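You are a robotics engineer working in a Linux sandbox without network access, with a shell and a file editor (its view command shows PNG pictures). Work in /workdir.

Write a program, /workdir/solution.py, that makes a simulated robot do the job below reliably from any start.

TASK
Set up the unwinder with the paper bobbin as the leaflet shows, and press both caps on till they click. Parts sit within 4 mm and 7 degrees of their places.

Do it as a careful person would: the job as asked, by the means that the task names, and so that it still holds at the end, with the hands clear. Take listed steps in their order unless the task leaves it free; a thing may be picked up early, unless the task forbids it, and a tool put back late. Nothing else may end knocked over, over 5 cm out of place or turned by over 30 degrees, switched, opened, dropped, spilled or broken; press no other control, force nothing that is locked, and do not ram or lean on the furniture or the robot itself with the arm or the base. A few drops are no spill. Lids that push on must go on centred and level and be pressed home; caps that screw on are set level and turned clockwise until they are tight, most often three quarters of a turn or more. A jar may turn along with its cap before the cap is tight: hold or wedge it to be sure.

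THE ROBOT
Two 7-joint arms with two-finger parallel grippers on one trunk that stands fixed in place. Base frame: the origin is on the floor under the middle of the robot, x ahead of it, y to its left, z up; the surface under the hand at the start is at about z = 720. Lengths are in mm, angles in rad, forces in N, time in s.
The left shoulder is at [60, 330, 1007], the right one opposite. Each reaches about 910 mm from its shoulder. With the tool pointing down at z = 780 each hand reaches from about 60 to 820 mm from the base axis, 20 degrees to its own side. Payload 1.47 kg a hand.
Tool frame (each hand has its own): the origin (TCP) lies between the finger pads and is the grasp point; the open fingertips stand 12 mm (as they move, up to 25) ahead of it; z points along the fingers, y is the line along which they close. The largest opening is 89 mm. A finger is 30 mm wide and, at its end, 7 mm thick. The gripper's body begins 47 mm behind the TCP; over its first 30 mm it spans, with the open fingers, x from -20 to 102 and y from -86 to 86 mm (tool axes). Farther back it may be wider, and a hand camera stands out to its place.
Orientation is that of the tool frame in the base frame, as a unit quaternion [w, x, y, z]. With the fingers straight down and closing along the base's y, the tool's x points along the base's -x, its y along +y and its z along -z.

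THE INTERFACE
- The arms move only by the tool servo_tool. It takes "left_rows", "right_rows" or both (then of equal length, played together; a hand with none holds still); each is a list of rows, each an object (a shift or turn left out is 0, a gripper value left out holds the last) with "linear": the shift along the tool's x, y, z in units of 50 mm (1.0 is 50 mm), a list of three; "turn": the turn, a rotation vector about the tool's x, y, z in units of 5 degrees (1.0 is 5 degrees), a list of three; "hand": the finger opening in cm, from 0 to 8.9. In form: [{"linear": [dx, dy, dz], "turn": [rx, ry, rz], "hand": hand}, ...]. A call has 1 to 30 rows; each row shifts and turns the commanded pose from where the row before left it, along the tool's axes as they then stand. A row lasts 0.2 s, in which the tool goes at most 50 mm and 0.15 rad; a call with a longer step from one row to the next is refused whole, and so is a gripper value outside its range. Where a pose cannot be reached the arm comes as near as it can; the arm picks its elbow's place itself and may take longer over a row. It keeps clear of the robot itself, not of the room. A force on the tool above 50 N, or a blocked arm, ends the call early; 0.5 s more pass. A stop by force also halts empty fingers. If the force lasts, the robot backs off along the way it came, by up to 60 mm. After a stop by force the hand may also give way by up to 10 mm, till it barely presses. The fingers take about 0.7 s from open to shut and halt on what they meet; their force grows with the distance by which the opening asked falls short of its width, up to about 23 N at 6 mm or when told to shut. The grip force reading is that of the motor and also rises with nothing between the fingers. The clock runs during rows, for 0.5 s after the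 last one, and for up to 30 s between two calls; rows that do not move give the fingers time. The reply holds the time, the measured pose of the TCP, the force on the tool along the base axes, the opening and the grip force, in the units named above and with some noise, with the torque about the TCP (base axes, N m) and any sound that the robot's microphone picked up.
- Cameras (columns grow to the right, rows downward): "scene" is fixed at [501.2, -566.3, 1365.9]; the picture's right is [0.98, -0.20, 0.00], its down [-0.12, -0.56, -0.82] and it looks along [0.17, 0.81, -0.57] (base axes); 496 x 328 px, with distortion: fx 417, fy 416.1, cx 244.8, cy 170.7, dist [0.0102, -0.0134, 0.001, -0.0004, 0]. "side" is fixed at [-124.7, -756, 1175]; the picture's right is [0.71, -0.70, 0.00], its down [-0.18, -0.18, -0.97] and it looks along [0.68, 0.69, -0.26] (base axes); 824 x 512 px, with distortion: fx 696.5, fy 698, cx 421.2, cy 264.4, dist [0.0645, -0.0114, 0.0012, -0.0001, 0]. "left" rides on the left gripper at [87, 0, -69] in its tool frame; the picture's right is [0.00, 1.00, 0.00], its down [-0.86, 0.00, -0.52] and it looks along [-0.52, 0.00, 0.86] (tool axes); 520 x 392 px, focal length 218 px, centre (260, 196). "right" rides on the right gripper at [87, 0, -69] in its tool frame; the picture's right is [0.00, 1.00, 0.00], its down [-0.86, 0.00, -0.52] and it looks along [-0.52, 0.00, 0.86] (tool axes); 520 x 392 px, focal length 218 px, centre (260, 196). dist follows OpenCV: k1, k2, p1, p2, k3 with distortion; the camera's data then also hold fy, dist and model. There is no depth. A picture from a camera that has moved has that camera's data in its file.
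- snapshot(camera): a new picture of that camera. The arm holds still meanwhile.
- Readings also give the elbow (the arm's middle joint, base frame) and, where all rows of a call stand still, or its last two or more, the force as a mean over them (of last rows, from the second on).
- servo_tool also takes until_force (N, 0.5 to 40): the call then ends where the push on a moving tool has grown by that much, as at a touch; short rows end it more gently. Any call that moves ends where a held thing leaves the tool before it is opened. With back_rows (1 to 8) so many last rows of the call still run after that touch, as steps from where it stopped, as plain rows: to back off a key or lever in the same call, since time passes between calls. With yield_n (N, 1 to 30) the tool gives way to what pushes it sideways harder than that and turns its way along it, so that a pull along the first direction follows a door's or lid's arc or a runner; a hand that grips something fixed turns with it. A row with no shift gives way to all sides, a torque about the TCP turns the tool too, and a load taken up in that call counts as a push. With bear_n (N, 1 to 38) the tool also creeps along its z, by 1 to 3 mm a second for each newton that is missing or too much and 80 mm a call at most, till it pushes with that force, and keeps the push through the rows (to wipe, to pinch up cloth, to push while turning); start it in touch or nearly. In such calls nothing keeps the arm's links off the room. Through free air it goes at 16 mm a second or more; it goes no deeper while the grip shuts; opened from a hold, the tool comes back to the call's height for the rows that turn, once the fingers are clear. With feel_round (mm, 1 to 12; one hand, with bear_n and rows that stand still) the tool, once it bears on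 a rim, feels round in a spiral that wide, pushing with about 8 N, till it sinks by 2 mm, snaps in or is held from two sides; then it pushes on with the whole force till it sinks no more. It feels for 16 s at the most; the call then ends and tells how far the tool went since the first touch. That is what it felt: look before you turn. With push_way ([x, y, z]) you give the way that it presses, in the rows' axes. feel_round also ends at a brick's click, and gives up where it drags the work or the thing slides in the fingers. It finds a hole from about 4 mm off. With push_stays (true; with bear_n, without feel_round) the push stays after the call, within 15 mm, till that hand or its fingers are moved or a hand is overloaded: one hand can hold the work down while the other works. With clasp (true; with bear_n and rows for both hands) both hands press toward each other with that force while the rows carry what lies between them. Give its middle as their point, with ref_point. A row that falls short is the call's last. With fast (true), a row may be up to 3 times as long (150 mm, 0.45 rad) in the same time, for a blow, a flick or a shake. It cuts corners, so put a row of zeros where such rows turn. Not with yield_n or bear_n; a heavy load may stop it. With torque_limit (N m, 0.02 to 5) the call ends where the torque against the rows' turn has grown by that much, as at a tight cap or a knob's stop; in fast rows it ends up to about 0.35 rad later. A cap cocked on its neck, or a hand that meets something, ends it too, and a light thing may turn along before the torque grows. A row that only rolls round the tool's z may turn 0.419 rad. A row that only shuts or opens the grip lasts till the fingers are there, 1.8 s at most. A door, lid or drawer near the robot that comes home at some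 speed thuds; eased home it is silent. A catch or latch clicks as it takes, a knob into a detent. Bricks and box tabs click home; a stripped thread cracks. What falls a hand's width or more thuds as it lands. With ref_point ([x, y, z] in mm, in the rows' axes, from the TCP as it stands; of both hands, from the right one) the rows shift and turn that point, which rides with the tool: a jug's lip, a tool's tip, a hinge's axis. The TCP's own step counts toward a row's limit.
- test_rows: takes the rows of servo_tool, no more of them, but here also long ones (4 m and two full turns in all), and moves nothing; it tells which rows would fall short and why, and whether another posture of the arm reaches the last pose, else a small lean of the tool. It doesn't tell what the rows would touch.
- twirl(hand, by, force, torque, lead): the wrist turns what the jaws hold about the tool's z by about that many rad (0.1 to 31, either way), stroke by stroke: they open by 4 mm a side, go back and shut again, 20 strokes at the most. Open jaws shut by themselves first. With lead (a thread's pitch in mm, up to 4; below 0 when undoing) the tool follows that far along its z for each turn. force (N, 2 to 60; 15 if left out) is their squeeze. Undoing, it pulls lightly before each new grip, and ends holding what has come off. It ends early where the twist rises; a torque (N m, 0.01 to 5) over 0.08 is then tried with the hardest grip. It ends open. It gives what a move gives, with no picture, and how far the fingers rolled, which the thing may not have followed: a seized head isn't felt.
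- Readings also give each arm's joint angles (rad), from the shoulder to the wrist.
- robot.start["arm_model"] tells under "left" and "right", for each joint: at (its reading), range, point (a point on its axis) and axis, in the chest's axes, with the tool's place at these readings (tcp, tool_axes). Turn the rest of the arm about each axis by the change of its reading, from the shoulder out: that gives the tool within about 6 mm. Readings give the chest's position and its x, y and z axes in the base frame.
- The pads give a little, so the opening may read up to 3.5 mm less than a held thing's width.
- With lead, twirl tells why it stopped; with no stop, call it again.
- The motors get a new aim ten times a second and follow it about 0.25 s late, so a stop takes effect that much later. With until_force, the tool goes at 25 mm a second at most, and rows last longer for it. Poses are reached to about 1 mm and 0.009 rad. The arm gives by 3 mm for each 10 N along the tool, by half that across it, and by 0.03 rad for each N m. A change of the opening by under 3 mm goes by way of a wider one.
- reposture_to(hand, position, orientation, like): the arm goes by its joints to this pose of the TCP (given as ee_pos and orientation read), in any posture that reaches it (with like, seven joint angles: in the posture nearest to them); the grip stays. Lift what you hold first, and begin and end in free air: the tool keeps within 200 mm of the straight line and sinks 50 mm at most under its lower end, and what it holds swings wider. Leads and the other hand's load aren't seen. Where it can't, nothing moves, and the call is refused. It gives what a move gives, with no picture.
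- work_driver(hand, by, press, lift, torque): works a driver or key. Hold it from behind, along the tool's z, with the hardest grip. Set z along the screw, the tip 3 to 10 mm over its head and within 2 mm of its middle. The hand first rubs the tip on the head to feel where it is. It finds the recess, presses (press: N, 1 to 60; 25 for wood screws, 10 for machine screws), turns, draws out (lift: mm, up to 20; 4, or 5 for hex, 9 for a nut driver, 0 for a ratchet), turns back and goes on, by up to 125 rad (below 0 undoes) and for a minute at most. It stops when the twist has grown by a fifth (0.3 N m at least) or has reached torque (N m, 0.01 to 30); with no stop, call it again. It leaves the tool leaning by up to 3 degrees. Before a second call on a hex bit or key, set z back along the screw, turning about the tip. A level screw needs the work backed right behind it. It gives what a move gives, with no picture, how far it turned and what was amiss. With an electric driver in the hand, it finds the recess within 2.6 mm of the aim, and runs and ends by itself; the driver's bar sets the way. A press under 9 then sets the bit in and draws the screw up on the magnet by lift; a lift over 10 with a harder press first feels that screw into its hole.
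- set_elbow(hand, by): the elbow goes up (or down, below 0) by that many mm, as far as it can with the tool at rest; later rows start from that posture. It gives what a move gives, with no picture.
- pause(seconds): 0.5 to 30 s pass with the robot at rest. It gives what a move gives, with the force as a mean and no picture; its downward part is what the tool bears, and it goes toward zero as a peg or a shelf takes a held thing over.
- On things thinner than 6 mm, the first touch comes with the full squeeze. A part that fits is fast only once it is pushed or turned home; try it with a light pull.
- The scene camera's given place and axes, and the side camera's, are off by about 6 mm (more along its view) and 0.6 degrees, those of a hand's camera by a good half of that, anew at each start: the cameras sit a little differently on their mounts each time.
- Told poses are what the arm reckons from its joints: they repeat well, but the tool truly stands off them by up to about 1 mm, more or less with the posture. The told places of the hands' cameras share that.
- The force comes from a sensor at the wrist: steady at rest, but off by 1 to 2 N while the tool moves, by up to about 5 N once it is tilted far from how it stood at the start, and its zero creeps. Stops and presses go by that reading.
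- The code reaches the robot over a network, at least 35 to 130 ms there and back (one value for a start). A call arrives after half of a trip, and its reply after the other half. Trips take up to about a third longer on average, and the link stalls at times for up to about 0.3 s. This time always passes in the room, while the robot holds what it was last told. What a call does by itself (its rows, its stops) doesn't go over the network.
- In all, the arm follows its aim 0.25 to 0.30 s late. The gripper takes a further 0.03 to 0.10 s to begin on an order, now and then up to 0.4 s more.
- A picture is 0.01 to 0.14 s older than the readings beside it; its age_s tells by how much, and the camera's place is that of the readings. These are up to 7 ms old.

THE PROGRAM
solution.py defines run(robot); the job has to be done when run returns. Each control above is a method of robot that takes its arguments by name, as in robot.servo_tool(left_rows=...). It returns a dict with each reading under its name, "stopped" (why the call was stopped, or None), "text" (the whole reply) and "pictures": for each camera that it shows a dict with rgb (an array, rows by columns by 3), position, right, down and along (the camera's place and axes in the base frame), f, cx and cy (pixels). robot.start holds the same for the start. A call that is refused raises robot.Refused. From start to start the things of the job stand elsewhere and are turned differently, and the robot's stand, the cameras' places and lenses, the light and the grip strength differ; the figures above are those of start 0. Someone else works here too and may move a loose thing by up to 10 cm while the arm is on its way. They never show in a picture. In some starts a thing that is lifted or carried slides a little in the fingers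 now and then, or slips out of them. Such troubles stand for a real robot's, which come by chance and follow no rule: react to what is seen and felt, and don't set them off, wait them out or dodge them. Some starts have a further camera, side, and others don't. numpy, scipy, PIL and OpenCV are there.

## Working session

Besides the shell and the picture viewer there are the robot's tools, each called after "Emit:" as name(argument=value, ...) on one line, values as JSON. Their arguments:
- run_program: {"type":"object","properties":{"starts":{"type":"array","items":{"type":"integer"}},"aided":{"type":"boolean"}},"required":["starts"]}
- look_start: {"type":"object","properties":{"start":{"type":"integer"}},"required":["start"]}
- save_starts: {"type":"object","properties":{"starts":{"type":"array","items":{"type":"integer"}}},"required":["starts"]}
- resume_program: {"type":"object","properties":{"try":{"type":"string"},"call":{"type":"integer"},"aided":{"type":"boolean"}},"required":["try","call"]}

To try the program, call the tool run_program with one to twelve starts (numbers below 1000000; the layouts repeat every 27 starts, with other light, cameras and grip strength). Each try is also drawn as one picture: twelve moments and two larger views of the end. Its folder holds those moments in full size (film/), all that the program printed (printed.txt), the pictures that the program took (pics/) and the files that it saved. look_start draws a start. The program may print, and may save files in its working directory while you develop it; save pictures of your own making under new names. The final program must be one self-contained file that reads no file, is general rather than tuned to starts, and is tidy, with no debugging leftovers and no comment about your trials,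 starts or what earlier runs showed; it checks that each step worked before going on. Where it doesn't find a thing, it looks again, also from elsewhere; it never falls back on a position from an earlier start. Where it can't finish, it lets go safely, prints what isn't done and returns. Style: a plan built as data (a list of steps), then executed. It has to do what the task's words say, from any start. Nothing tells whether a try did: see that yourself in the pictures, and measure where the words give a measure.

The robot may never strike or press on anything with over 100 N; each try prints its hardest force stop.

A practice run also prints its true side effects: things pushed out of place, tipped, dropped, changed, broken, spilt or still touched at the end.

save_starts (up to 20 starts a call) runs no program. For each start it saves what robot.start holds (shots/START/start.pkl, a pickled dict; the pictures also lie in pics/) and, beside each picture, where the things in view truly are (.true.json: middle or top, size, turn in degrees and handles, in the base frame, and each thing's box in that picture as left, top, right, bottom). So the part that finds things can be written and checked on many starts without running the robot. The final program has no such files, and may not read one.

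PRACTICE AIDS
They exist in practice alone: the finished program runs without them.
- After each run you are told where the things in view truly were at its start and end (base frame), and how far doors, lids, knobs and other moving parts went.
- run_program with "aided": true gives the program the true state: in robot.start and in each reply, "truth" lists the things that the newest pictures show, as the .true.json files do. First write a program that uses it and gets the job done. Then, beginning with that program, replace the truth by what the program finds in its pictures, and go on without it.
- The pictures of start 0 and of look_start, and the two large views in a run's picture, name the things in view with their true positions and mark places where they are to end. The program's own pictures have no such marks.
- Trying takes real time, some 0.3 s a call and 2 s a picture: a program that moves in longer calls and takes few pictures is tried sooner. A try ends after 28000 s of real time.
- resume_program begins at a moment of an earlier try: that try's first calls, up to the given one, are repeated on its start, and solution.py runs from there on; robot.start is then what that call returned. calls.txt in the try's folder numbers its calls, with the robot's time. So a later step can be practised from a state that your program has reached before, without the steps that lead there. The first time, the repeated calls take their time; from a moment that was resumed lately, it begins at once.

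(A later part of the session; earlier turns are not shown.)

```bash
cd /workdir && W=180 dev/lg 026_start132 | grep -v 'seated\|cand' | awk '$1>100 && $1<760' | head -60;  W=180 dev/lg 026_start0 | grep -v 'seated\|cand\|spots' | sed -n '/DROP/,/hover side/p' | head -50
```

```text
 103.3 slide brake disc 6 -0.51 [ 0.2 -1.   0.1]
 115.5 hover side flange left [  5.5 -24.4  12.8] 25 [728.8 240.7 789.4  13.    0.3] [0.1 0.4 1.8] [0.3 0.  0.2] 0.52 true [ 0.  -0.8 -1.4] (0, 0, 0)
 124.1 gripped 9.2 9 [-0.1 -0.2  0.5]
 127.7 in hand [-0.7 -0.3 -1.2] [-0.3  0.   0.2] 0.8 true [-1.6 -0.3 -1.8]
 127.7 route 94.25 103.05
 127.7 DROP side flange 11 21
 132.4    . l [687.7   5.9 976.9] F [ 0.4 -0.2 -0.3] w 18.5  heard: thud
 132.4 TROUBLE dropped on purpose
 132.4 route 0.0 139.35
 190.9 examine side flange 4 [777.9  -2.4 732.3 -76.6  82. ] 0.68 true [-0.4 -0.3 -0.2] 173 
 209.7 spots -30 2 8
 217.3 spots -300 57 8
 223.1 hover paper bobbin right [  4.7 -14.2  18.3] 0.0 [ 728.6 -103.4  777.8   11.6   -0. ] [ 2.2 -2.1 -0.1] [-0.   0.  -6.7] 0.52 true [-0.5  0.5 -0.8] (0, 0, 0)
 231.8 gripped 43.9 44 [ 0.2 -0.2  0.1]
 235.3 route 0.16 52.86
 238.7 in hand [-0.6  0.4 -0.9] [ 0.3 -0.  -0.1] 0.64 true [ 0.1  0.2 -0.5]
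 243.9 down [-0.3  0.5  0.1] [-1.   0.4 -1.8]
 271.5 examine paper bobbin 4 [ 692.5 -284.   769.9   -0.    -0. ] 0.81 true [ 0.5 -0.   0.1] 90 
 286.9 spots -30 1 3
 293.2 spots -300 27 3
 300.1 hover side flange right [ 41.4 -26.3  50.7] 0.0 [778.1  -2.8 732.3 -80.8  82.6] [ 0.2 -0.3  0. ] [ 0.6 -0.  -0.6] 0.72 true [-0.8 -0.3 -0. ] (0, 0, 0)
 308.9 gripped 52.8 54.43 [ 0.2 -0.6 -0.4]
 312.4 route 67.69 112.76
 320.4 in hand [ 0.8  0.  -3.9] [22.  -0.   0.2] 0.01 true [ 89.5 401.  -73. ]
 326.8 down [ 0.1  0.7 -5.6] [-0.6  0.   0.2]
 355.8 examine side flange 4 [ 686.8 -404.9  783.7 -179.3    0.3] 0.0 true [ -97.5 -402.1  -45.8] 173 
 395.0 examine side flange 4 [777.8  -2.6 732.2 -79.7  82.6] 0.69 true [ 0.  -0.2 -0.7] 173 
 414.5 spots -30 1 3
 421.3 spots -300 27 3
 428.5 hover side flange right [ 32.7 -22.2  48.4] 0.0 [778.3  -2.7 732.6 -77.9  82.5] [ 0.5 -0.1  0.4] [-0.2 -0.   0.1] 0.65 true [-0.5 -0.6 -0.7] (0, 0, 0)
 436.6 gripped 52.5 54.43 [ 0.2 -0.1 -0.1]
 440.2 route 68.03 112.76
 447.9 in hand [-0.9  0.  -4.7] [23.4 -0.   1.3] 0.01 true [ 79.1 377.9 -68.3]
 454.4 down [-0.2 -0.2 -5.5] [-0.6  0.2  0. ]
 486.5 examine side flange 4 [ 686.3 -402.7  787.7 -179.2    0. ] 0.0 true [ -87.7 -376.6  -51.7] 169 
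 525.3 examine side flange 4 [768.5 -25.3 736.  -21.7  78.9] 0.71 true [-0.2  0.1  0.5] 169 
 545.3 spots -30 0 5
 551.8 spots -300 26 5
 558.6 hover side flange right [ 23.8 -25.3  49.8] 0.0 [768.7 -25.4 736.4 -19.2  78.5] [ 0.1 -0.1  0.4] [ 0.4 -0.  -0.6] 0.7 true [-0.1 -0.3  0.6] (0, 0, 0)
 564.6 TROUBLE the fingers met something on their way to it
 592.2 examine side flange 4 [768.5 -25.5 736.1 -21.7  78.6] 0.72 true [ 0.2  0.1 -0.7] 169 
 610.7 spots -30 0 5
 617.3 spots -300 27 5
 625.0 hover side flange right [ 31.3 -31.6  50.3] 0.0 [768.7 -25.4 735.9 -21.2  78.7] [ 0.2  0.1 -0.2] [0.1 0.  0.1] 0.7 true [ 0.   0.2 -0.5] (0, 0, 0)
 633.2 gripped 52.5 54.43 [ 0.6 -0.2 -0.1]
 637.9 route 65.26 112.76
 645.8 in hand [-0.6 -0.  -0.7] [ 4.1 -0.   0.1] 0.57 true [-0.7 -0.5 -0.3]
 652.3 down [ 1.   0.2 -2.6] [-0.5  0.  -0.2]
 681.5 examine side flange 4 [ 690.7 -403.4  779.4   -0.7   -0. ] 0.8 true [ 0.3  0.4 -0.4] 90 
 697.8 hover side flange right [ -0.3 -25.   -0.7] 25 [ 690.4 -403.4  779.7   -0.5   -0. ] [-0.3  0.   0.3] [0.  0.  0.2] 0.74 true [ 0.6  0.4 -0.7] (0, 0, 0)
 706.8 gripped 8.9 9 [ 0.4 -0.4 -0.5]
 710.3 in hand [ 0.1  0.3 -0.6] [-0.4  0.  -0. ] 0.88 true [-0.2  0.1 -0.4]
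 710.3 route 80.66 79.18
 720.1 in hand [ 0.1  0.2 -0.7] [-0.4  0.   0.1] 0.88 true [ 0.6  0.1 -0.9]
 724.9 enter -84.8 [0. 0. 0.] 5 7.93 [-0.8 -0.1 -0.7]
 728.8 enter -74.2 [0. 0. 0.] 5 7.93 [-2.  -0.4 -1.3]
 734.9 slide side flange 6 -0.62 [-0.7 -0.5 -0.8]
 747.7 hover wooden hub right [  0.    0.  -69.7] 25 [ 602.2 -136.9  745.7   18.9   -0. ] [ 1.8 -4.5 -0. ] [-0.   0.  -1.5] 0.55 true [-0.2 -0.   0.3] (0, 0, 0)
 756.5 gripped 35.3 35.9 [ 0.3 -0.1 -0.6]
  78.9 DROP brake disc 0 3
  80.1 TROUBLE dropped on purpose
  80.1 route 52.97 140.99
 138.3 examine brake disc 4 [703.4  99.3 724.4 139.8  90. ] 0.67 true [ 0.6 -0.4 -0.4] 0 
 157.9 hover paper bobbin left [  3.  -14.7  11.6] 0.0 [712.3  15.1 777.8  11.6   0. ] [ 0.  -0.7 -0.1] [ 0. -0. -0.] 0.54 true [-0.3 -0.  -0.8] (0, 0, 0)
 166.9 gripped 43.9 44 [-0.1  0.2 -0.2]
 170.5 route 96.32 148.86
 176.4 in hand [-2.9 -0.1 -7.2] [ 0.1  0.  -0.1] 0.93 true [-3.6 -0.4 -7.5]
 181.3 down [-0.2  0.1  0.3] [ 0.   0.  -2.2]
 209.3 examine paper bobbin 4 [611.2 325.3 770.  -29.8  -0. ] 0.9 true [0.8 0.1 0. ] 90 
 241.7 hover wooden hub right [  4.1 -14.4  15.9] 0.0 [584.1  -5.8 745.8  11.8  -0. ] [ 0.1 -2.9  0. ] [-0.   0.  -4.1] 0.72 true [-0.2 -0.2  0.2] (0, 0, 0)
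 250.5 gripped 44.9 45 [-0.2  0.5 -0.2]
 254.0 route 0.15 52.79
 257.3 in hand [0.3 0.  0.8] [-0.3 -0.  -0.1] 0.53 true [-0.4 -1.2 -0.6]
 262.5 down [0.4 0.4 1.2] [ 0.5 -0.4 -0.1]
 295.2 examine wooden hub 4 [ 659.4 -163.6  738.1   -0.2   -0. ] 0.87 true [-0.4 -0.4 -0.1] 90 
 314.2 hover brake disc left [  7.6 -44.3   9.8] 55 [703.5  99.  724.5 -59.6  90. ] [ 0.1 -0.3  0.1] [-0. -0.  0.] 0.61 true [ 0.2 -0.5 -0.5] (0, 0, 0)
 321.7 TROUBLE the fingers met something on their way to it
 351.1 examine brake disc 4 [703.4  99.1 724.5 -47.4  90. ] 0.63 true [ 0.4 -0.5 -0.5] 0 
 371.0 hover brake disc left [  2.  -45.    2.6] 55 [703.5  99.1 724.5 -80.   90. ] [ 0.2 -0.1 -0. ] [ 0. -0. -0.] 0.53 true [ 0.3 -0.5 -0.4] (0, 0, 0)
 378.7 TROUBLE the fingers met something on their way to it
 408.6 examine brake disc 4 [703.5  99.4 724.5 131.5  90. ] 0.63 true [ 0.6 -0.5  0.4] 0 
 435.3 hover brake disc right [ 50.1 -27.2  61.5] 0.0 [704.3  99.6 724.5  -9.   90. ] [0.8 0.2 0. ] [-0.  0. -0.] 0.54 true [-0.2 -0.5  0.6] (0, 0, 0)
 441.8 TROUBLE the fingers met something on their way to it
 476.3 examine brake disc 4 [ 703.3   99.2  724.6 -150.5   90. ] 0.59 true [-0.5 -0.6 -0.6] 0 
 503.3 hover brake disc right [ 49.1 -28.9  59.5] 0.0 [704.2  99.4 724.5 -20.5  90. ] [ 0.9  0.2 -0.1] [0. 0. 0.] 0.62 true [ 0.4 -0.5 -0.2] (0, 0, 0)
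 509.9 not arrived [-1.9  1.6 -0.4] [ 0.2  0.1 -0. ]
 509.9 TROUBLE the fingers met something on their way to it
 512.0 not arrived [-2.1  1.7 -0.2] [ 0.2  0.1 -0. ]
 514.5 not arrived [-2.4  2.  -0.4] [ 0.3  0.  -0.1]
 546.3 examine brake disc 4 [ 703.5   99.6  724.5 -139.7   90. ] 0.64 true [-0.5 -0.5 -0.6] 0 
 578.1 hover brake disc right [45.   0.2 90.3] 0.0 [ 703.9  100.1  724.5 -172.4   90. ] [ 0.4  0.5 -0. ] [ 0. -0. -0.] 0.72 true [-0.1 -0.5 -1.1] (0, 0, 0)
 586.5 gripped 48.0 47.8 [ 0.2  0.2 -0.3]
 592.2 route 0.0 52.8
 595.6 in hand [-0.1  0.   0.5] [-4.6  0.  -0.3] 0.73 true [-0.5 -0.3  0.8]
 601.0 down [0.2 0.  0.1] [ 1.  -0.1  0.4]
 633.2 examine brake disc 4 [ 770.3 -123.2  724.6   82.9   90. ] 0.69 true [-0.4 -0.6 -0.7] 0 
 648.5 hover brake disc right [ -5.6 -44.7  -7.1] 25 [ 770.7 -123.4  724.5  120.9   90. ] [ 0.4 -0.2 -0. ] [-0. -0.  0.] 0.58 true [-0.  -0.5 -0.9] (0, 0, 0)
 656.4 TROUBLE the fingers met something on their way to it
 684.2 examine brake disc 4 [ 770.3 -123.4  724.7  178.2   90. ] 0.7 true [ 0.5 -0.7  0.4] 0 
 700.8 hover brake disc right [  6.4 -44.5   8.2] 25 [ 770.4 -123.3  724.5 -116.    90. ] [ 0.1  0.1 -0.2] [-0. -0.  0.] 0.74 true [ 0.6 -0.5  0.6] (0, 0, 0)
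 708.8 TROUBLE the fingers met something on their way to it
 736.4 examine brake disc 4 [ 770.3 -123.2  724.7  -65.2   90. ] 0.72 true [ 0.7 -0.7 -0.6] 0 
 759.0 hover brake disc left [-25.9 -36.8 -35.2] 55 [ 769.7 -123.5  724.5  -99.9   90. ] [-0.6 -0.3 -0.2] [-0.  0. -0.] 0.53 true [-0.1 -0.5 -0.6] (0, 0, 0)
 767.7 gripped 47.5 47.8 [ 0.5 -0.  -0.3]
 771.2 in hand [ 0.1  0.  -0.1] [ 0.2 -0.   0.1] 0.83 true [-0.2  0.3 -0.9]
 771.2 route 8.47 0.0
 776.7 in hand [-0.1  0.  -1.3] [-2.8 -0.  -0.1] 0.87 true [-0.3  3.8 -1.7]
 782.0 enter -84.8 [0. 0. 0.] 5 7.29 [-1.6 -2.  -0.2]
 785.2 enter -74.2 [0. 0. 0.] 5 -2.6 [-3.1 -0.6  0. ]
```

```bash
cd /workdir; ls; wc -l src/*; cp -r src src_026; cat build.py; cat src/a_head.py src/b_things.py
```

```text
all.txt
build.py
dev
m1.png
m2.png
m3.png
pics
runs
shots
solution.py
src
src_012
src_015
src_017
src_018
src_023
start0
  168 src/a_head.py
  119 src/b_things.py
  408 src/c_vision.py
  223 src/d_arm.py
  393 src/e_plan.py
  495 src/f_job.py
 1806 total
import glob,sys
final='final' in sys.argv
parts=[open(f).read() for f in sorted(glob.glob('/workdir/src/*.py'))]
if not final: parts.insert(1,'\n'+open('/workdir/dev/dbg.py').read())
for a in sys.argv[1:]:
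    if a.endswith('.py'): parts.append(open(a).read())
    if '=' in a: parts.append('\n'+a+'\n')
s=''.join(parts)
if final: s=''.join(l for l in s.splitlines(True) if not l.rstrip().endswith('#dbg'))
compile(s,'solution.py','exec'); open('/workdir/solution.py','w').write(s); print(len(s.splitlines()),'lines')
"""Sets up the paper unwinder as its leaflet shows.

The hand cameras find the stand and the parts by fitting their known outlines to the pictures.
Each part is picked from its tray, measured in the fingers and slid on to its shaft by feel.
Lengths are in mm, forces in N, angles in degrees; poses are 4 x 4 matrices.
"""
import math
from contextlib import suppress
from dataclasses import dataclass, replace
from functools import cached_property, lru_cache
from itertools import islice, product

import cv2
import numpy as np
from scipy.spatial import ConvexHull
from scipy.spatial.transform import Rotation

TABLE = 720.0
TRAY = 727.8


class Trouble(Exception):
    """A step cannot be carried on as it was begun."""


class Lost(Trouble):
    """The part is no longer in the fingers."""


class Refused(Trouble):
    """The robot would not take an order."""


class GiveUp(Exception):
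    """Trying again would not help."""


# ---------------------------------------------------------------- poses and shapes

def shift(x=0.0, y=0.0, z=0.0):
    pose = np.eye(4)
    pose[:3, 3] = x, y, z
    return pose


def turn(x=0.0, y=0.0, z=0.0):
    """The turn by a rotation vector."""
    pose = np.eye(4)
    pose[:3, :3] = cv2.Rodrigues(np.radians(np.array([x, y, z], float)))[0]
    return pose


def nudge(six):
    return shift(*six[:3]) @ turn(*six[3:6])


def standing(x, y, z, yaw, pitch=0.0):
    return shift(x, y, z) @ turn(z=yaw) @ turn(x=pitch)


def place_of(pose):
    """Where a pose is, with the yaw and the pitch of its y axis."""
    x, y, z = pose[:3, 1]
    return np.r_[pose[:3, 3], np.degrees([math.atan2(-x, y), math.atan2(z, math.hypot(x, y))])]


def aligned(pose, other):
    """The pose with the same place and y line that is turned least from the other."""
    axis = other[:3, :3].T @ pose[:3, 1]
    _, _, _, yaw, pitch = place_of(np.outer(np.r_[axis * np.sign(axis[1]), 0], np.ones(4)))
    return shift(*(pose - other)[:3, 3]) @ other @ standing(0, 0, 0, yaw, pitch)


def inverse(pose):
    return np.linalg.inv(pose)


def carry(pose, points):
    return np.asarray(points, float) @ pose[:3, :3].T + pose[:3, 3]


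def turn_between(a, b):
    """The rotation vector, in a's axes, that turns a into b."""
    return Rotation.from_matrix(a[:3, :3].T @ b[:3, :3]).as_rotvec(degrees=True)


def apart(a, b):
    return float(np.linalg.norm(a[:3, 3] - b[:3, 3]))


def between(start, goal, step):
    """Poses at most a step and 7 degrees apart on the straight line after start, up to goal."""
    spin = turn_between(start, goal)
    count = max(1, math.ceil(apart(start, goal) / step), math.ceil(np.linalg.norm(spin) / 7))
    return [shift(*(goal - start)[:3, 3] * share) @ start @ turn(*spin * share)
            for share in np.arange(1, count + 1) / count]


class Solid:
    """The convex hull of some points."""

    def __init__(self, points, shiny=False):
        self.points = np.asarray(points, float)
        self.shiny = shiny
        self.middle = self.points.mean(0)
        self.reach = np.linalg.norm(self.points - self.middle, axis=1).max()
        hull = ConvexHull(self.points)
        faces = hull.equations
        self.planes = np.unique(faces.round(5), axis=0)
        edges = np.array([(*np.delete(corners, k), i, j) for i, corners in enumerate(hull.simplices)
                          for k, j in enumerate(hull.neighbors[i])
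                          if i < j and faces[i, :3] @ faces[j, :3] < 1 - 1e-7])
        self.ends = self.points[edges[:, :2]]
        self.sides = faces[edges[:, 2:]]

    def outline(self, eye):
        """The ends of the edges that make up the outline as seen from eye."""
        facing = self.sides @ np.r_[eye, 1] > 0
        return self.ends[facing[:, 0] != facing[:, 1]]

    def hides(self, eye, points, margin):
        rays, middle = points - eye, self.middle - eye
        if not (np.linalg.norm(np.cross(rays, middle), axis=1) < (self.reach + 2) * np.linalg.norm(rays, axis=1)).any():
            return np.zeros(len(points), bool)
        slope = rays @ self.planes[:, :3].T
        share = (margin - self.planes @ np.r_[eye, 1]) / np.where(slope == 0, 1e-9, slope)
        enters = np.where(slope < 0, share, -np.inf).max(1)
        leaves = np.where(slope >= 0, share, np.inf).min(1)
        return (enters < leaves) & (enters < 1) & (leaves > 0)

    def distance(self, points):
        """About how far the points lie outside; below zero for those inside."""
        return (points @ self.planes[:, :3].T + self.planes[:, 3]).max(1)

    @cached_property
    def skin(self):
        """Points along all edges."""
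        points = [np.linspace(a, b, int(np.linalg.norm(b - a) / 8) + 2) for a, b in self.ends]
        return np.unique(np.concatenate(points).round(3), axis=0)


def rod(x, z, y0, y1, radius, bevel=0.5, shiny=False):
    """A cylinder along y with bevelled ends."""
    angles = (np.arange(48) + 0.5) * np.pi / 24
    rings = [(y0, radius - bevel), (y0 + bevel, radius), (y1 - bevel, radius), (y1, radius - bevel)]
    return Solid([(x + 1.0014 * r * np.cos(a), y, z + 1.0014 * r * np.sin(a)) for y, r in rings for a in angles],
                 shiny)


def slab(corners, y0, y1):
    return Solid([(x, y, z) for y in (y0, y1) for x, z in corners])


def box(x0, x1, y0, y1, z0, z1):
    return slab([(x0, z0), (x1, z0), (x1, z1), (x0, z1)], y0, y1)


def gap(solids, pose, obstacles):
    """About the least distance between solids at a pose and (solid, pose) obstacles; 50 if it is more."""
    least = 50.0
    for other, place in obstacles:
        across = inverse(place) @ pose
        for solid in solids:
            corners = carry(across, solid.points)
            if np.r_[corners.min(0) - other.points.max(0), other.points.min(0) - corners.max(0)].max() < least:
                least = min(least, other.distance(carry(across, solid.skin)).min(),
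                            solid.distance(carry(inverse(across), other.skin)).min())
    return least


# ---------------------------------------------------------------- the things
# The stand's frame: its origin is on the table under the shoulder of the axle, y runs along the
# shafts toward the upright, z is up. A part's frame: its middle, with y along its bore.

@dataclass(frozen=True)
class Shaft:
    x: float
    z: float
    collar_radius: float
    radius: float
    stub_radius: float
    shoulder: float     # y where the collar ends
    step: float         # y where the thin end begins
    tip: float

    def solids(self):
        return [rod(self.x, self.z, self.shoulder, 23.9, self.collar_radius, shiny=True),
                rod(self.x, self.z, self.step, self.shoulder, self.radius, shiny=True),
                rod(self.x, self.z, self.tip, self.step, self.stub_radius, shiny=True)]


AXLE = Shaft(0.0, 105.0, 12.85, 5.9, 4.3, 0.0, -74.2, -84.8)
PIN = Shaft(-92.5, 61.8, 7.8, 4.25, 2.7, -9.4, -72.2, -82.4)
STAND_BODY = [box(-115.4, 59.7, -21.1, 58.6, 0, 6.5),
              slab([(-111.5, 6.5), (50.3, 6.5), (23.5, 119.7), (14.2, 129.2), (-22.1, 129.5), (-108.7, 80.1)],
                   23.9, 33.5)]
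STAND = STAND_BODY + AXLE.solids() + PIN.solids()


class Part:
    """A round part with a bore along its axis. A cap's bore is open toward +y only."""

    def __init__(self, name, colour, diameter, length, bore, bevel, cap=False):
        self.name, self.colour, self.radius, self.length = name, colour, diameter / 2, length
        self.bore, self.cap = bore, cap
        self.solid = rod(0, 0, -length / 2, length / 2, self.radius, bevel)
        self.filling = np.array([(r * math.cos(angle), y * length, r * math.sin(angle))
                                 for r in self.radius * np.array([0.35, 0.6, 0.85]) for y in (-0.38, -0.13, 0.13, 0.38)
                                 for angle in np.arange(0, 6.2, 0.35)])

    def height(self, pitch):
        """How far its middle is above its lowest point."""
        return self.radius * math.cos(math.radians(pitch)) + self.length / 2 * abs(math.sin(math.radians(pitch)))


DISC = Part("brake disc", "grey", 47.8, 9, 13, 0.7)
FLANGE = Part("side flange", "red", 119.8, 9, 13, 0.7)
HUB = Part("wooden hub", "brown", 35.9, 45, 13, 2.0)
BOBBIN = Part("paper bobbin", "tan", 100.3, 44, 37, 0.3)
AXLE_CAP = Part("axle cap", "black", 30, 18, 9, 0.4, cap=True)
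ROLLER = Part("guide roller", "white", 24.2, 62.2, 10, 0.5)
PIN_CAP = Part("pin cap", "yellow", 21, 16, 6, 0.4, cap=True)

# Colours as log(red / green), log(blue / green) and log(green), less those of the table: mean, spread.
COLOURS = {
    "green": ((0.0, 0.0, -0.05), (0.04, 0.04, 0.25)),
    "wood": ((0.48, -0.25, -0.10), (0.035, 0.035, 0.2)),
    "blue": ((-0.25, 0.55, -0.55), (0.2, 0.17, 0.5)),
    "red": ((1.15, 0.0, -0.9), (0.22, 0.15, 0.5)),
    "grey": ((0.17, 0.18, -0.5), (0.05, 0.06, 0.3)),
    "black": ((0.18, 0.18, -0.9), (0.07, 0.08, 0.45)),
    "white": ((0.18, 0.12, 0.45), (0.05, 0.06, 0.22)),
    "tan": ((0.39, -0.20, 0.15), (0.035, 0.04, 0.2)),
    "brown": ((0.49, -0.14, -0.38), (0.05, 0.05, 0.2)),
    "yellow": ((0.35, -1.15, 0.2), (0.08, 0.3, 0.3)),
    "orange": ((0.6, -0.5, 0.0), (0.07, 0.1, 0.22)),
    "purple": ((0.48, 0.7, -0.45), (0.1, 0.15, 0.25)),
}
ALIKE = {"grey": "black", "black": "grey"}


# ---------------------------------------------------------------- the gripper, in the tool's frame

OPEN = 89.0
MOUNT = shift(87, 0, -70) @ turn(y=-31.13) @ turn(z=90)


def fingertip(width):
    """How far the fingertips stand ahead of the tool point: they swing forward as they close."""
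    return math.sqrt(55 ** 2 - (width / 2 - 9) ** 2) - 30.0


@lru_cache
def fingers(width):
    tip, y = fingertip(width), width / 2
    solids = []
    for side in (-1, 1):
        link = [(y + 2, tip - 46), (y + 11, tip - 37), (y + 20, tip - 42), (y + 36, tip - 60), (11, -76), (45, -91)]
        solids += [box(-16, 16, side * y, side * (y + 7), tip - 42, tip),
                   box(-9, 9, side * (y + 6), side * (y + 11.5), tip - 45, tip - 13),
                   Solid([(x, side * a, b) for x in (-18, 18) for a, b in link])]
    return solids


PALM = [Solid([(a * x, b * y, z) for a in (-1, 1) for b in (-1, 1)
               for x, y, z in ((22, 38, -47), (24, 52, -77), (38, 52, -110), (38, 52, -250))])]
BODY = PALM + [box(68, 106, -20, 20, -100, -52), box(-62, -30, -25, 25, -140, -90)]


def hand_points(width):
    return np.concatenate([solid.points for solid in fingers(width) + BODY])


def lowest(tool, width):
    return carry(tool, hand_points(width))[:, 2].min()


def finger_marks(width):
    """Points on clean edges of the open fingers, with the way along each edge and the way out of it."""
    y = width / 2
    edges = [((12, y, 10.0), (-12, y, 10.0), (0, -1, 1), 8),
             ((-13.8, y, 6), (-13.8, y, -16), (-1, -1, 0), 10),
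             ((16.5, y + 3.2, 8.85), (16.5, y + 5.6, 8.85), (1, 0, 1), 4),
             ((16.5, y + 6.86, 6), (16.5, y + 6.86, -4), (1, 1, 0), 8)]
    marks = [np.array([point, np.subtract(b, a) / 20, np.multiply(out, 0.3)]) * (1, side, 1)
             for side in (-1, 1) for a, b, out, count in edges for point in np.linspace(a, b, count)]
    return np.array(marks).transpose(1, 0, 2)
```

```bash
cd /workdir; cat src/f_job.py
```

```text
# ---------------------------------------------------------------- the job

CLEAR = 980.0       # with its tool point at this height the empty hand clears everything on the bench
FAIR = 0.2          # the least fit that counts as a sighting
GOOD = 0.35         # and as a measurement
LOOKOUTS = {"left": 240, "right": -270}     # the y, in the stand's frame, of the bench on either side
SEARCHES = ((240, 0), (-30, 0), (-270, 0), (-60, 45), (110, -25), (-470, 0), (380, 20))     # y and slant
ANY_PITCH = (0, 25, 50, 70, 90)
AROUND = [(radius * math.sin(angle), 0, radius * math.cos(angle)) for radius, count in ((0, 1), (2.3, 6), (4.6, 10))
          for angle in np.arange(count) * 2 * math.pi / count]      # where a bore is felt for


class Job:
    def __init__(self, robot):
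        self.left, self.right = self.arms = [Arm(robot, "left"), Arm(robot, "right")]
        self.bench = None
        self.busy = self.right  # the arm that is not parked
        self.held = None        # the part's pose in the tool's frame, while it is held

    # ------------------------------------------------------------ getting about

    def park(self):
        y = self.left.stand[1, 3] + 250 if self.busy is self.left else -330
        self.travel(self.busy, shift(400, y, 1060) @ facing(15))

    def travel(self, arm, pose, opening=OPEN):
        """Takes the empty hand up, across and down to a pose, once the other one is out of the way."""
        if self.busy is not arm:
            self.park()
        self.busy = arm
        if arm.pose[2, 3] < CLEAR - 5:
            arm.move(arm.overhead(arm.aim, CLEAR))
        arm.swing(arm.overhead(pose, CLEAR))
        arm.move(pose, opening=opening)

    def look_from(self, arm, pose, opening=OPEN):
        self.travel(arm, pose, opening)
        return arm.look()

    # ------------------------------------------------------------ finding the stand

    def find_stand(self):
        for arm in self.arms:
            y = arm.aim[1, 3]
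            if abs(y) > 375:
                arm.move(shift(y=math.copysign(330, y) - y) @ arm.aim)
        for y in (200, 50, 300):
            overview = self.look_from(self.left, shift(550, y, 1060) @ facing(28))
            place = stand_guess(overview)
            if place is not None and self.measure_stand(self.left, standing(*place)):
                overview.mount = self.left.mount
                self.bench = Bench(self.left.stand, wall_beside(overview, self.left.stand))
                self.left.linkage.wall = self.bench.wall
                if any(self.measure_stand(self.right, self.bench.stand, extra) for extra in (0, 30)):
                    return
        raise GiveUp("the stand was not found")

    def measure_stand(self, arm, rough, extra=0):
        """Fixes where the stand is for this arm, and how its camera is mounted."""
        target, turned = carry(rough, (-25, -45, 80)), 0 if arm is self.left else 25
        poses = [arm.overhead(looking(target, distance + extra, facing(tilt, yaw + turned)), 890)
                 for tilt, yaw, distance in ((30, 0, 230), (60, 10, 215), (40, 50, 215), (20, 15, 205))]
        views = [self.look_from(arm, poses[0])]
        for pose in poses[1:]:
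            arm.move(pose)
            views.append(arm.look())
        place, mount, share = calibrate(views, place_of(rough)[:4])
        note('stand', arm.side, place, (inverse(MOUNT) @ mount)[:3, 3], share)  #dbg
        if share > 0.45:
            arm.stand, arm.mount = standing(*place), mount
        return share > 0.45

    # ------------------------------------------------------------ finding the parts

    def overlook(self, y, slant=0):
        """A view of the bench round that y of the stand's frame, and the middles of the squares in it."""
        arm = self.left if y > -50 else self.right
        pose = looking(carry(self.bench.stand, (-80, y, 0)), 360, turn(x=slant) @ facing(28))
        tiles = [carry(self.bench.stand, (x, y + dy, 0))[:2] for x in range(-175, 245, 40) for dy in range(-220, 240, 40)]
        return self.look_from(arm, arm.overhead(pose, 0)), tiles

    def survey(self, side):
        """Notes where the parts wait on the tray on one side."""
        view, tiles = self.overlook(LOOKOUTS[side])
        parts = [step.part for step in PLAN if step.side == side]
        for part in dict.fromkeys(parts):
            found = locate(view, part, TRAY, tiles, attitudes(part, 45), self.bench.fixed())
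            note('  cand', part.name, *[(place_of(pose)[:4], round(quality, 2)) for pose, quality in found[:2]])  #dbg
            poses = [pose for pose, quality in found if quality > FAIR and self.bench.is_vacant(part, pose)]
            poses = sorted(poses[:parts.count(part)], key=lambda pose: -pose[1, 3])
            self.bench.loose += [Loose(part, pose) for pose in poses]
            self.bench.loose += [Loose(part, self.bench.stand @ shift(y=LOOKOUTS[side]), known=False)
                                 for _ in range(parts.count(part) - len(poses))]

    def sightings(self, thing):
        """Poses in which a part may lie: the one where it last was, then those from a search of the whole bench."""
        bench, part = self.bench, thing.part
        if not thing.aloft:
            yield thing.pose
        last = (inverse(bench.stand) @ thing.pose)[1, 3]
        for y, slant in sorted(SEARCHES, key=lambda entry: abs(entry[0] - last) + 5 * abs(entry[1])):
            view, tiles = self.overlook(y, slant)
            found = locate(view, part, TABLE + 4, tiles, attitudes(part, 90, ANY_PITCH), bench.obstacles())
            note('  cand', part.name, *[(place_of(pose), round(quality, 2)) for pose, quality in found[:3]])  #dbg
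            yield from (pose for pose, quality in found[:4] if quality > 0.15 and bench.is_vacant(part, pose))

    def hunt(self, thing):
        """Finds a part again, and makes it the next of its kind to be taken. A poor likeness is the last resort."""
        bench, examined, found, best = self.bench, [], None, FAIR
        for pose in self.sightings(thing):
            if sum(apart(pose, other) < 15 for other in examined) < (2 if apart(pose, thing.pose) < 15 else 1):
                examined.append(pose)
                seen, quality = self.examine(thing.part, pose)
                if quality > best and bench.is_vacant(thing.part, seen):
                    found, best = seen, quality
            if best > GOOD:
                break
        if found is None:
            raise GiveUp(f"the {thing.part.name} was not found")
        thing.pose, thing.known = found, True
        bench.loose.append(bench.loose.pop(bench.loose.index(thing)))

    def examine(self, part, pose):
        """Looks closely from several sides at what may be the part. Gives its pose and how well it fits."""
        bench, others = self.bench, self.bench.obstacles()
        arms = self.arms if pose[1, 3] > 0 else self.arms[::-1]
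        arm, tools = max(((arm, list(islice(bench.vantages(arm, part, pose), 4))) for arm in arms), key=lambda entry: len(entry[1]))
        views = []
        for tool in tools:
            with suppress(Trouble):
                views.append(self.look_from(arm, tool))
        if len(views) < 2:
            return pose, 0.0
        guesses = [guess for view in views for guess in
                   search(view, part, TABLE + 4, round_about(pose), attitudes(part, 90, ANY_PITCH))[:3]]
        seen, quality = pin_down(views, part, [pose, *guesses], others)
        seen = right_way_round(views, part, seen)
        note('examine', part.name, len(views), place_of(seen), quality, 'true', true_miss(part, seen), true_tilt(part, seen), [round(hollowness(view, part, seen), 2) for view in views] if part.cap else '')  #dbg
        return seen, quality

    def inspect(self, way):
        """Measures a part from two sides, ending with the fingers before it. Gives its pose, or None."""
        arm, part, pose, bench = way.arm, way.thing.part, way.thing.pose, self.bench
        hover, others = way.tool @ shift(z=-HOVER), bench.obstacles(way.thing)
        above = shift(z=20) @ hover
        asides = (looking(pose[:3, 3], 230, turn(*way_round) @ shift(*-hover[:3, 3]) @ hover)
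                  for way_round in ((20, 0, 0), (0, -22, 0), (-20, 0, 0), (0, 22, 0)))
        aside = next((tool for tool in asides if bench.is_open(arm, tool, others, way.opening)
                      and bench.in_sight(part, pose, (tool @ MOUNT)[:3, 3])
                      and all(bench.room(on_way, way.opening, others) > 8 for on_way in between(tool, above, 20))),
                     shift(z=60) @ hover)
        views = [self.look_from(arm, aside, way.opening)]
        arm.move(above, hover)
        views.append(arm.look())
        if not any(bench.in_sight(part, pose, view.camera[:3, 3]) for view in views):
            return pose
        turns = attitudes(part, 90, (90 if way.thing.flat else 0,))
        guesses = search(views[1], part, way.thing.bottom, round_about(pose), turns)[:2]
        seen, quality = pin_down(views, part, [pose, *guesses], others)
        note('hover', part.name, arm.side, bearing(way.tool), way.roll, place_of(seen), (seen - pose)[:3, 3], turn_between(pose, aligned(seen, pose)), quality, 'true', true_miss(part, aligned(seen, pose)), way.grip.skew)  #dbg
        if part.cap: note('hollow', [round(hollowness(view, part, aligned(seen, pose)), 3) for view in views])  #dbg
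        return right_way_round(views, part, aligned(seen, pose)) if quality > 0.75 * FAIR else None

    # ------------------------------------------------------------ choosing what to do

    def choose_way(self, step):
        """A way to take the step's part to its shaft, or else to move a part so that there will be one."""
        bench = self.bench
        for thing in [thing for thing in bench.loose if not thing.known]:
            self.hunt(thing)
        thing = [thing for thing in bench.loose if thing.part is step.part][-1]
        for bench.margin in MARGINS:
            way = bench.direct(self.arms, step, thing) or self.detour(step, thing)
            if way is not None:
                return way
        raise GiveUp(f"the {step.part.name} lies where no hand can take it")

    def detour(self, step, thing):
        """A way to move a part that cannot be taken straight to its shaft, or one that hinders it; or None."""
        bench, arms = self.bench, self.arms
        others = sorted((other for other in bench.loose if other is not thing), key=lambda other: apart(other.pose, thing.pose))
        blockers = [other for other in others if bench.would_serve(arms, step, thing, other, shift(z=-1000))]
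        for moved in [*blockers[:1], thing]:
            way = self.way_aside(moved, lambda rest: bench.would_serve(arms, step, thing, moved, rest))
            if way is not None:
                return way
        for moved in [thing] + [other for other in others if apart(other.pose, thing.pose) < 180]:
            way = self.way_aside(moved, lambda rest: min(apart(rest, thing.pose), apart(rest, bench.stand)) > 180)
            if way is not None:
                return way
        return None

    def way_aside(self, thing, serves):
        """A way to put a part down on a bare spot of the table such that serves(its pose there) holds, or None."""
        bench, part = self.bench, thing.part
        picks, last = bench.picks_to_move(self.arms, thing), (inverse(bench.stand) @ thing.pose)[1, 3]
        for y in sorted((240, -30, -300), key=lambda y: abs(y - last)) if picks else ():
            view, tiles = self.overlook(y)
            spots = [tile + (0, dy) for tile in tiles for dy in (0, 20) if abs(tile[0] - bench.stand[0, 3]) < 125]
            spots = bare_spots(view, spots, max(0.6 * part.radius, part.length / 2) + 25, part, thing.pose)
            spots.sort(key=lambda tile: math.dist(tile, thing.pose[:2, 3]) + abs(tile[0] - bench.stand[0, 3] + 30))
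            note('spots', y, len(spots), len(picks))  #dbg
            way = bench.aside(picks, spots, serves)
            if way is not None:
                return way
        return None

    # ------------------------------------------------------------ holding a part

    def pick(self, way):
        """Takes a part up. Gives False if it is gone, or lies so differently that another way must be chosen."""
        arm, thing, bench = way.arm, way.thing, self.bench
        expected, seen = thing.pose, self.inspect(way)
        thing.pose = expected if seen is None else seen
        thing.known = seen is not None and apart(seen, expected) < 8
        if not thing.known or np.linalg.norm(turn_between(seen, expected)) > 15:
            return False
        way.place = seen @ inverse(expected) @ way.place
        if (lowest(way.tool, way.opening) < TABLE - 2.5
                or bench.room(way.tool, way.opening, bench.obstacles(thing)) < bench.margin - 3):
            return False
        arm.move(way.tool @ shift(z=-45))
        short = arm.feel(way.tool, 5, 3)
        if short > (3.5 if thing.flat else np.clip(thing.part.radius - 7.5, 3.5, 8)):
            arm.retreat(50)
            raise Trouble("the fingers met something on their way to it")
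        arm.retreat(1.0 if short > 2 else 0.0)
        self.held, thing.known = inverse(arm.pose) @ way.place, False
        arm.grip(way.grip.shut)
        note('gripped', arm.width, way.grip.width, (inverse(way.tool) @ arm.pose)[:3, 3])  #dbg
        self.check_grip(way)
        out = way.out @ arm.aim
        arm.move(out, shift(z=15) @ out, step=5)
        arm.move(shift(z=45) @ out, step=10)
        return True

    def check_grip(self, way):
        """A part that is only to be moved may sit in the fingers in any way."""
        if not (way.arm.width > 4 if way.spot is not None else -4 < way.arm.width - way.grip.width < 3):
            raise Lost("it is not between the fingers")

    def measure_held(self, way, least=2.2):
        """Finds out how the part sits in the fingers, and how well it is seen. Smaller changes are not believed."""
        arm, part = way.arm, way.thing.part
        self.check_grip(way)
        expected = arm.pose @ self.held
        seen, quality = seen_in_hand(arm.look(), part, expected, way.grip.on_faces, self.bench.fixed())
        mouth = shift(y=part.length / 2)
        note('in hand', (inverse(expected) @ seen)[:3, 3], turn_between(expected, seen), quality, 'true', true_miss(part, expected))  #dbg
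        if quality > GOOD and apart(seen @ mouth, expected @ mouth) > least:
            self.held = inverse(arm.pose) @ seen
        return quality

    def bring(self, way, goal, short):
        """Carries the held part toward a tool pose, and stops that far above it if it comes from above."""
        arm = way.arm
        corners = self.bench.route(arm, way.thing.part, self.held, arm.aim, goal)
        way.thing.pose = corners[1] @ self.held
        note('route', corners[0][2, 3] - arm.aim[2, 3], corners[-1][2, 3] - goal[2, 3])  #dbg
        maybe_drop(self, way, corners, goal)  #dbg
        arm.move(*corners, shift(z=min(short, corners[-1][2, 3] - goal[2, 3])) @ goal, step=25)
        arm.lift_elbow()
        self.check_grip(way)

    def put_down(self, way, spot, rest):
        """Lets the held part go at one pose, from which it comes to rest at the other."""
        self.bring(way, spot @ inverse(self.held), 25)
        self.measure_held(way, 0)
        tool = spot @ inverse(self.held)
        if way.arm.feel(shift(z=10) @ tool, 5, 3) < 3:
            way.arm.feel(shift(z=-6) @ tool, 3, 1.5)
        note('down', (way.arm.pose - tool)[:3, 3], way.arm.force)  #dbg
        way.thing.pose = rest
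        self.let_go(way)

    def let_go(self, way):
        arm = way.arm
        out = shift(*(arm.aim @ self.held)[:3, 1] * -way.grip.back_off) @ arm.aim
        self.held = None
        arm.grip(arm.width + min(6.5, way.grip.slack))
        arm.move(out, step=6)
        arm.retreat(RETREAT)

    # ------------------------------------------------------------ putting it on

    def on_shaft(self, step, way, face):
        """The tool's pose that has the held part on the shaft's line, with its leading face at that y."""
        return way.arm.stand @ step.place(face) @ turn(y=-way.roll) @ inverse(self.held)

    def face(self, step, arm):
        """The y of the held part's leading face."""
        return carry(inverse(arm.stand) @ arm.pose @ self.held, (0, step.part.length / 2, 0))[1]

    def offer(self, step, way):
        """Carries the part to just before the tip of its shaft."""
        if self.measure_held(way) < FAIR and sum(other.thing is way.thing for other in self.bench.failed) < 3:
            raise Trouble("it does not sit in the fingers as it should")
        goal = self.on_shaft(step, way, step.shaft.tip - BEFORE_TIP)
        self.bring(way, goal, 15)
        if apart(way.arm.aim, goal) > 1:
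            if way.arm.feel(goal, 6, 5) > 4:
                raise Trouble("something is in the way before the shaft")
            way.arm.rest()
        way.thing.pose = goal @ self.held
        self.measure_held(way)

    def get_over(self, step, way, ledge):
        """Gets the part's bore over an edge of the shaft, feeling round if it does not go at once."""
        arm, held = way.arm, self.held
        for offset in AROUND:
            self.held = held @ shift(*offset)
            arm.move(self.on_shaft(step, way, ledge - 5), step=5)
            for force in (5, 9):
                arm.push(ledge + 8 - self.face(step, arm), force, 1.5)
                note('enter', ledge, np.array(offset), force, self.face(step, arm) - ledge, arm.force)  #dbg
                if self.face(step, arm) > ledge + 4.5:
                    return
            arm.move(arm.along(ledge - 5 - self.face(step, arm)), step=5)
            self.check_grip(way)
        self.held = held
        raise Trouble("it does not go on to the shaft")

    def slide(self, step, arm, short):
        """Slides the held part up to its seat, or to that far before it, or at least till the shaft bears it."""
        goal = step.seat - short
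        for force in (6, 9, 12, 15):
            arm.push(goal - self.face(step, arm) + (0 if short else force), force, 2.5)
            note('slide', step.part.name, force, self.face(step, arm) - goal, arm.force)  #dbg
            if self.face(step, arm) > step.seat + 4.5:
                raise Trouble("it has missed the shaft")
            if self.face(step, arm) > goal - 2:
                return
        if self.face(step, arm) - step.part.length / 2 < step.shaft.tip + 3:
            raise Trouble("it sticks on the shaft")

    def regrip(self, step, way):
        """Takes a part on its shaft nearer to its rim, where the fingers pass what it is to lie against."""
        arm, face = way.arm, self.face(step, way.arm)
        arm.grip(way.grip.width + 3.2)
        self.held = inverse(step.regrip.pose)
        arm.move(self.on_shaft(step, way, face), step=3)
        arm.grip(0)
        self.check_grip(way)

    def seat(self, step, way):
        """Takes the part along its shaft as far as the fingers can go."""
        arm = way.arm
        for ledge in step.ledges:
            self.get_over(step, way, ledge)
        if step.part.cap:
            self.snap_on(step, arm, lambda: step.seat - self.face(step, arm))
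        else:
            self.slide(step, arm, step.short * way.grip.on_faces)
        if step.regrip and way.grip.on_faces:
            self.regrip(step, way)
            self.slide(step, arm, 0)

    def snap_on(self, step, arm, remaining):
        """Presses a cap till it clicks. remaining() tells how far it still has to go."""
        for force in (8, 14, 20, 28):
            if not arm.clicked and remaining() > -5:
                arm.push(remaining() + force, force, 1.5)
                note('snap', step.part.name, force, remaining(), arm.force, arm.clicked)  #dbg
        if not arm.clicked:
            raise Trouble("it does not click")

    def take_back(self, step, way):
        """Draws the held part off its shaft and lays it where it came from."""
        arm = way.arm
        if apart(arm.pose, way.tool) < 40:
            arm.feel(way.tool, 4, 3)
            return
        x, y, z = (inverse(arm.stand @ step.place(step.shaft.tip - BEFORE_TIP)) @ arm.pose @ self.held)[:3, 3]
        if math.hypot(x, z) < 15 and y > 0 and arm.push(-y, 15, 4) > 4:
            raise Trouble("it sticks on the shaft")
        spot = shift(*way.out[:2, 3]) @ way.place
        self.put_down(way, spot, spot)

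    def push_home(self, step, short):
        """Pushes a part that hangs that far before its seat home, with the fingertips beside its bore."""
        width = 0 if step.part.cap else step.part.bore + 6

        def tool(arm, roll, face):
            return arm.stand @ step.place(face) @ turn(y=-roll) @ corner(-step.part.length / 2, -2, 20, width)

        options = product(sorted(self.arms, key=lambda arm: arm is not self.busy), (25, 35, 45, 15))
        _, (arm, roll) = choose((0.25 + arm.linkage.play(tool(arm, roll, step.seat)), (arm, roll)) for arm, roll in options)
        start, home = tool(arm, roll, step.seat - short - 10), tool(arm, roll, step.seat)
        away = shift(*(arm.stand @ turn(y=-roll))[:3, 2] * 50) @ start
        self.travel(arm, away, width)
        try:
            if arm.feel(start, 6, 5) > 4:
                raise Trouble("the fingers met something before it")
            arm.push(short + 20, 8, 2)
            note('push', (inverse(home) @ arm.pose)[:3, 3])  #dbg
            if step.part.cap:
                self.snap_on(step, arm, lambda: (home - arm.pose)[:3, 3] @ arm.stand[:3, 1])
        finally:
            arm.move(arm.along(min(0, (start - arm.aim)[:3, 3] @ arm.stand[:3, 1])), away, step=15)

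    def shortfall(self, step):
        """How far before its seat a part is seen on its shaft; None if it is not seen there."""
        arm = self.busy
        seated = arm.stand @ step.place(step.seat)
        for slant, tips in ((None, [0]), (20, [0, -14, 14]), (-10, [0, -14, 14])):
            starts = [(0, -y, 0, tip, 0, 0) for y in np.arange(0, step.seat - step.shaft.tip, 3) for tip in tips]
            view = arm.look() if slant is None else self.look_from(
                arm, looking(seated[:3, 3], 190 + step.part.radius, turn(x=slant) @ facing(45)))
            seen, quality = refit(view, step.part, seated, (0.5, 5, 0.5, 2, 0.01, 2), starts, self.bench.fixed())
            note('seated', step.part.name, (inverse(seated) @ seen)[:3, 3], turn_between(seated, seen), quality)  #dbg
            if quality > GOOD:
                return -(inverse(seated) @ seen)[1, 3]
        return None

    def is_home(self, step):
        """Makes sure that a part on its shaft is at its seat. Gives False if it is not on the shaft."""
        for _ in range(4):
            short = self.shortfall(step)
            if short is None:
                return False
            if any(arm.clicked for arm in self.arms) if step.part.cap else short < 2.8:
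                return True
            self.push_home(step, max(short, 0))
        raise GiveUp(f"the {step.part.name} does not go home")

    # ------------------------------------------------------------ working through the plan

    def attempt(self, step, way):
        """Does what the way says."""
        if not self.pick(way):
            return
        if way.spot is not None:
            self.put_down(way, way.spot, way.rest)
            return
        for arm in self.arms:
            arm.clicked = False
        self.offer(step, way)
        self.seat(step, way)
        self.let_go(way)

    def recover(self, step, way, trouble):
        """Leaves the hand empty and free after something went wrong."""
        print(f"{step.part.name}: {trouble}")
        note('TROUBLE', trouble)  #dbg
        arm = self.busy
        if way is not None:
            self.bench.failed.append(way)
            way.thing.known = False
        with suppress(Trouble):
            if self.held is not None and arm.width > 2:
                self.take_back(step, way)
        with suppress(Trouble):
            if self.held is not None and arm.width > 2:
                arm.grip(arm.width + min(6, way.grip.slack))
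        self.held = None
        with suppress(Trouble):
            arm.retreat(40)

    def carry_out(self, step):
        bench = self.bench
        for _ in range(20):
            way = None
            astray = [thing for thing in bench.loose if thing.part is step.part and thing.aloft and not thing.known]
            try:
                if astray and self.is_home(step):
                    bench.loose.remove(astray[-1])
                    bench.mounted.append(step)
                    return
                way = self.choose_way(step)
                self.attempt(step, way)
            except Trouble as trouble:
                self.recover(step, way, trouble)
        raise GiveUp(f"the {step.part.name} could not be put on")

    def run(self):
        self.find_stand()
        for side in ("right", "left"):
            self.survey(side)
        for step in PLAN:
            self.carry_out(step)


def run(robot):
    job = Job(robot)
    try:
        job.run()
    except (Trouble, GiveUp) as trouble:
        note('GIVE UP', trouble)  #dbg
        done = job.bench.mounted if job.bench else []
        print(f"Stopped: {trouble}. Not put on: {', '.join(step.part.name for step in PLAN if step not in done)}.")
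    if job.bench is not None:
        with suppress(Trouble):
            job.park()
```

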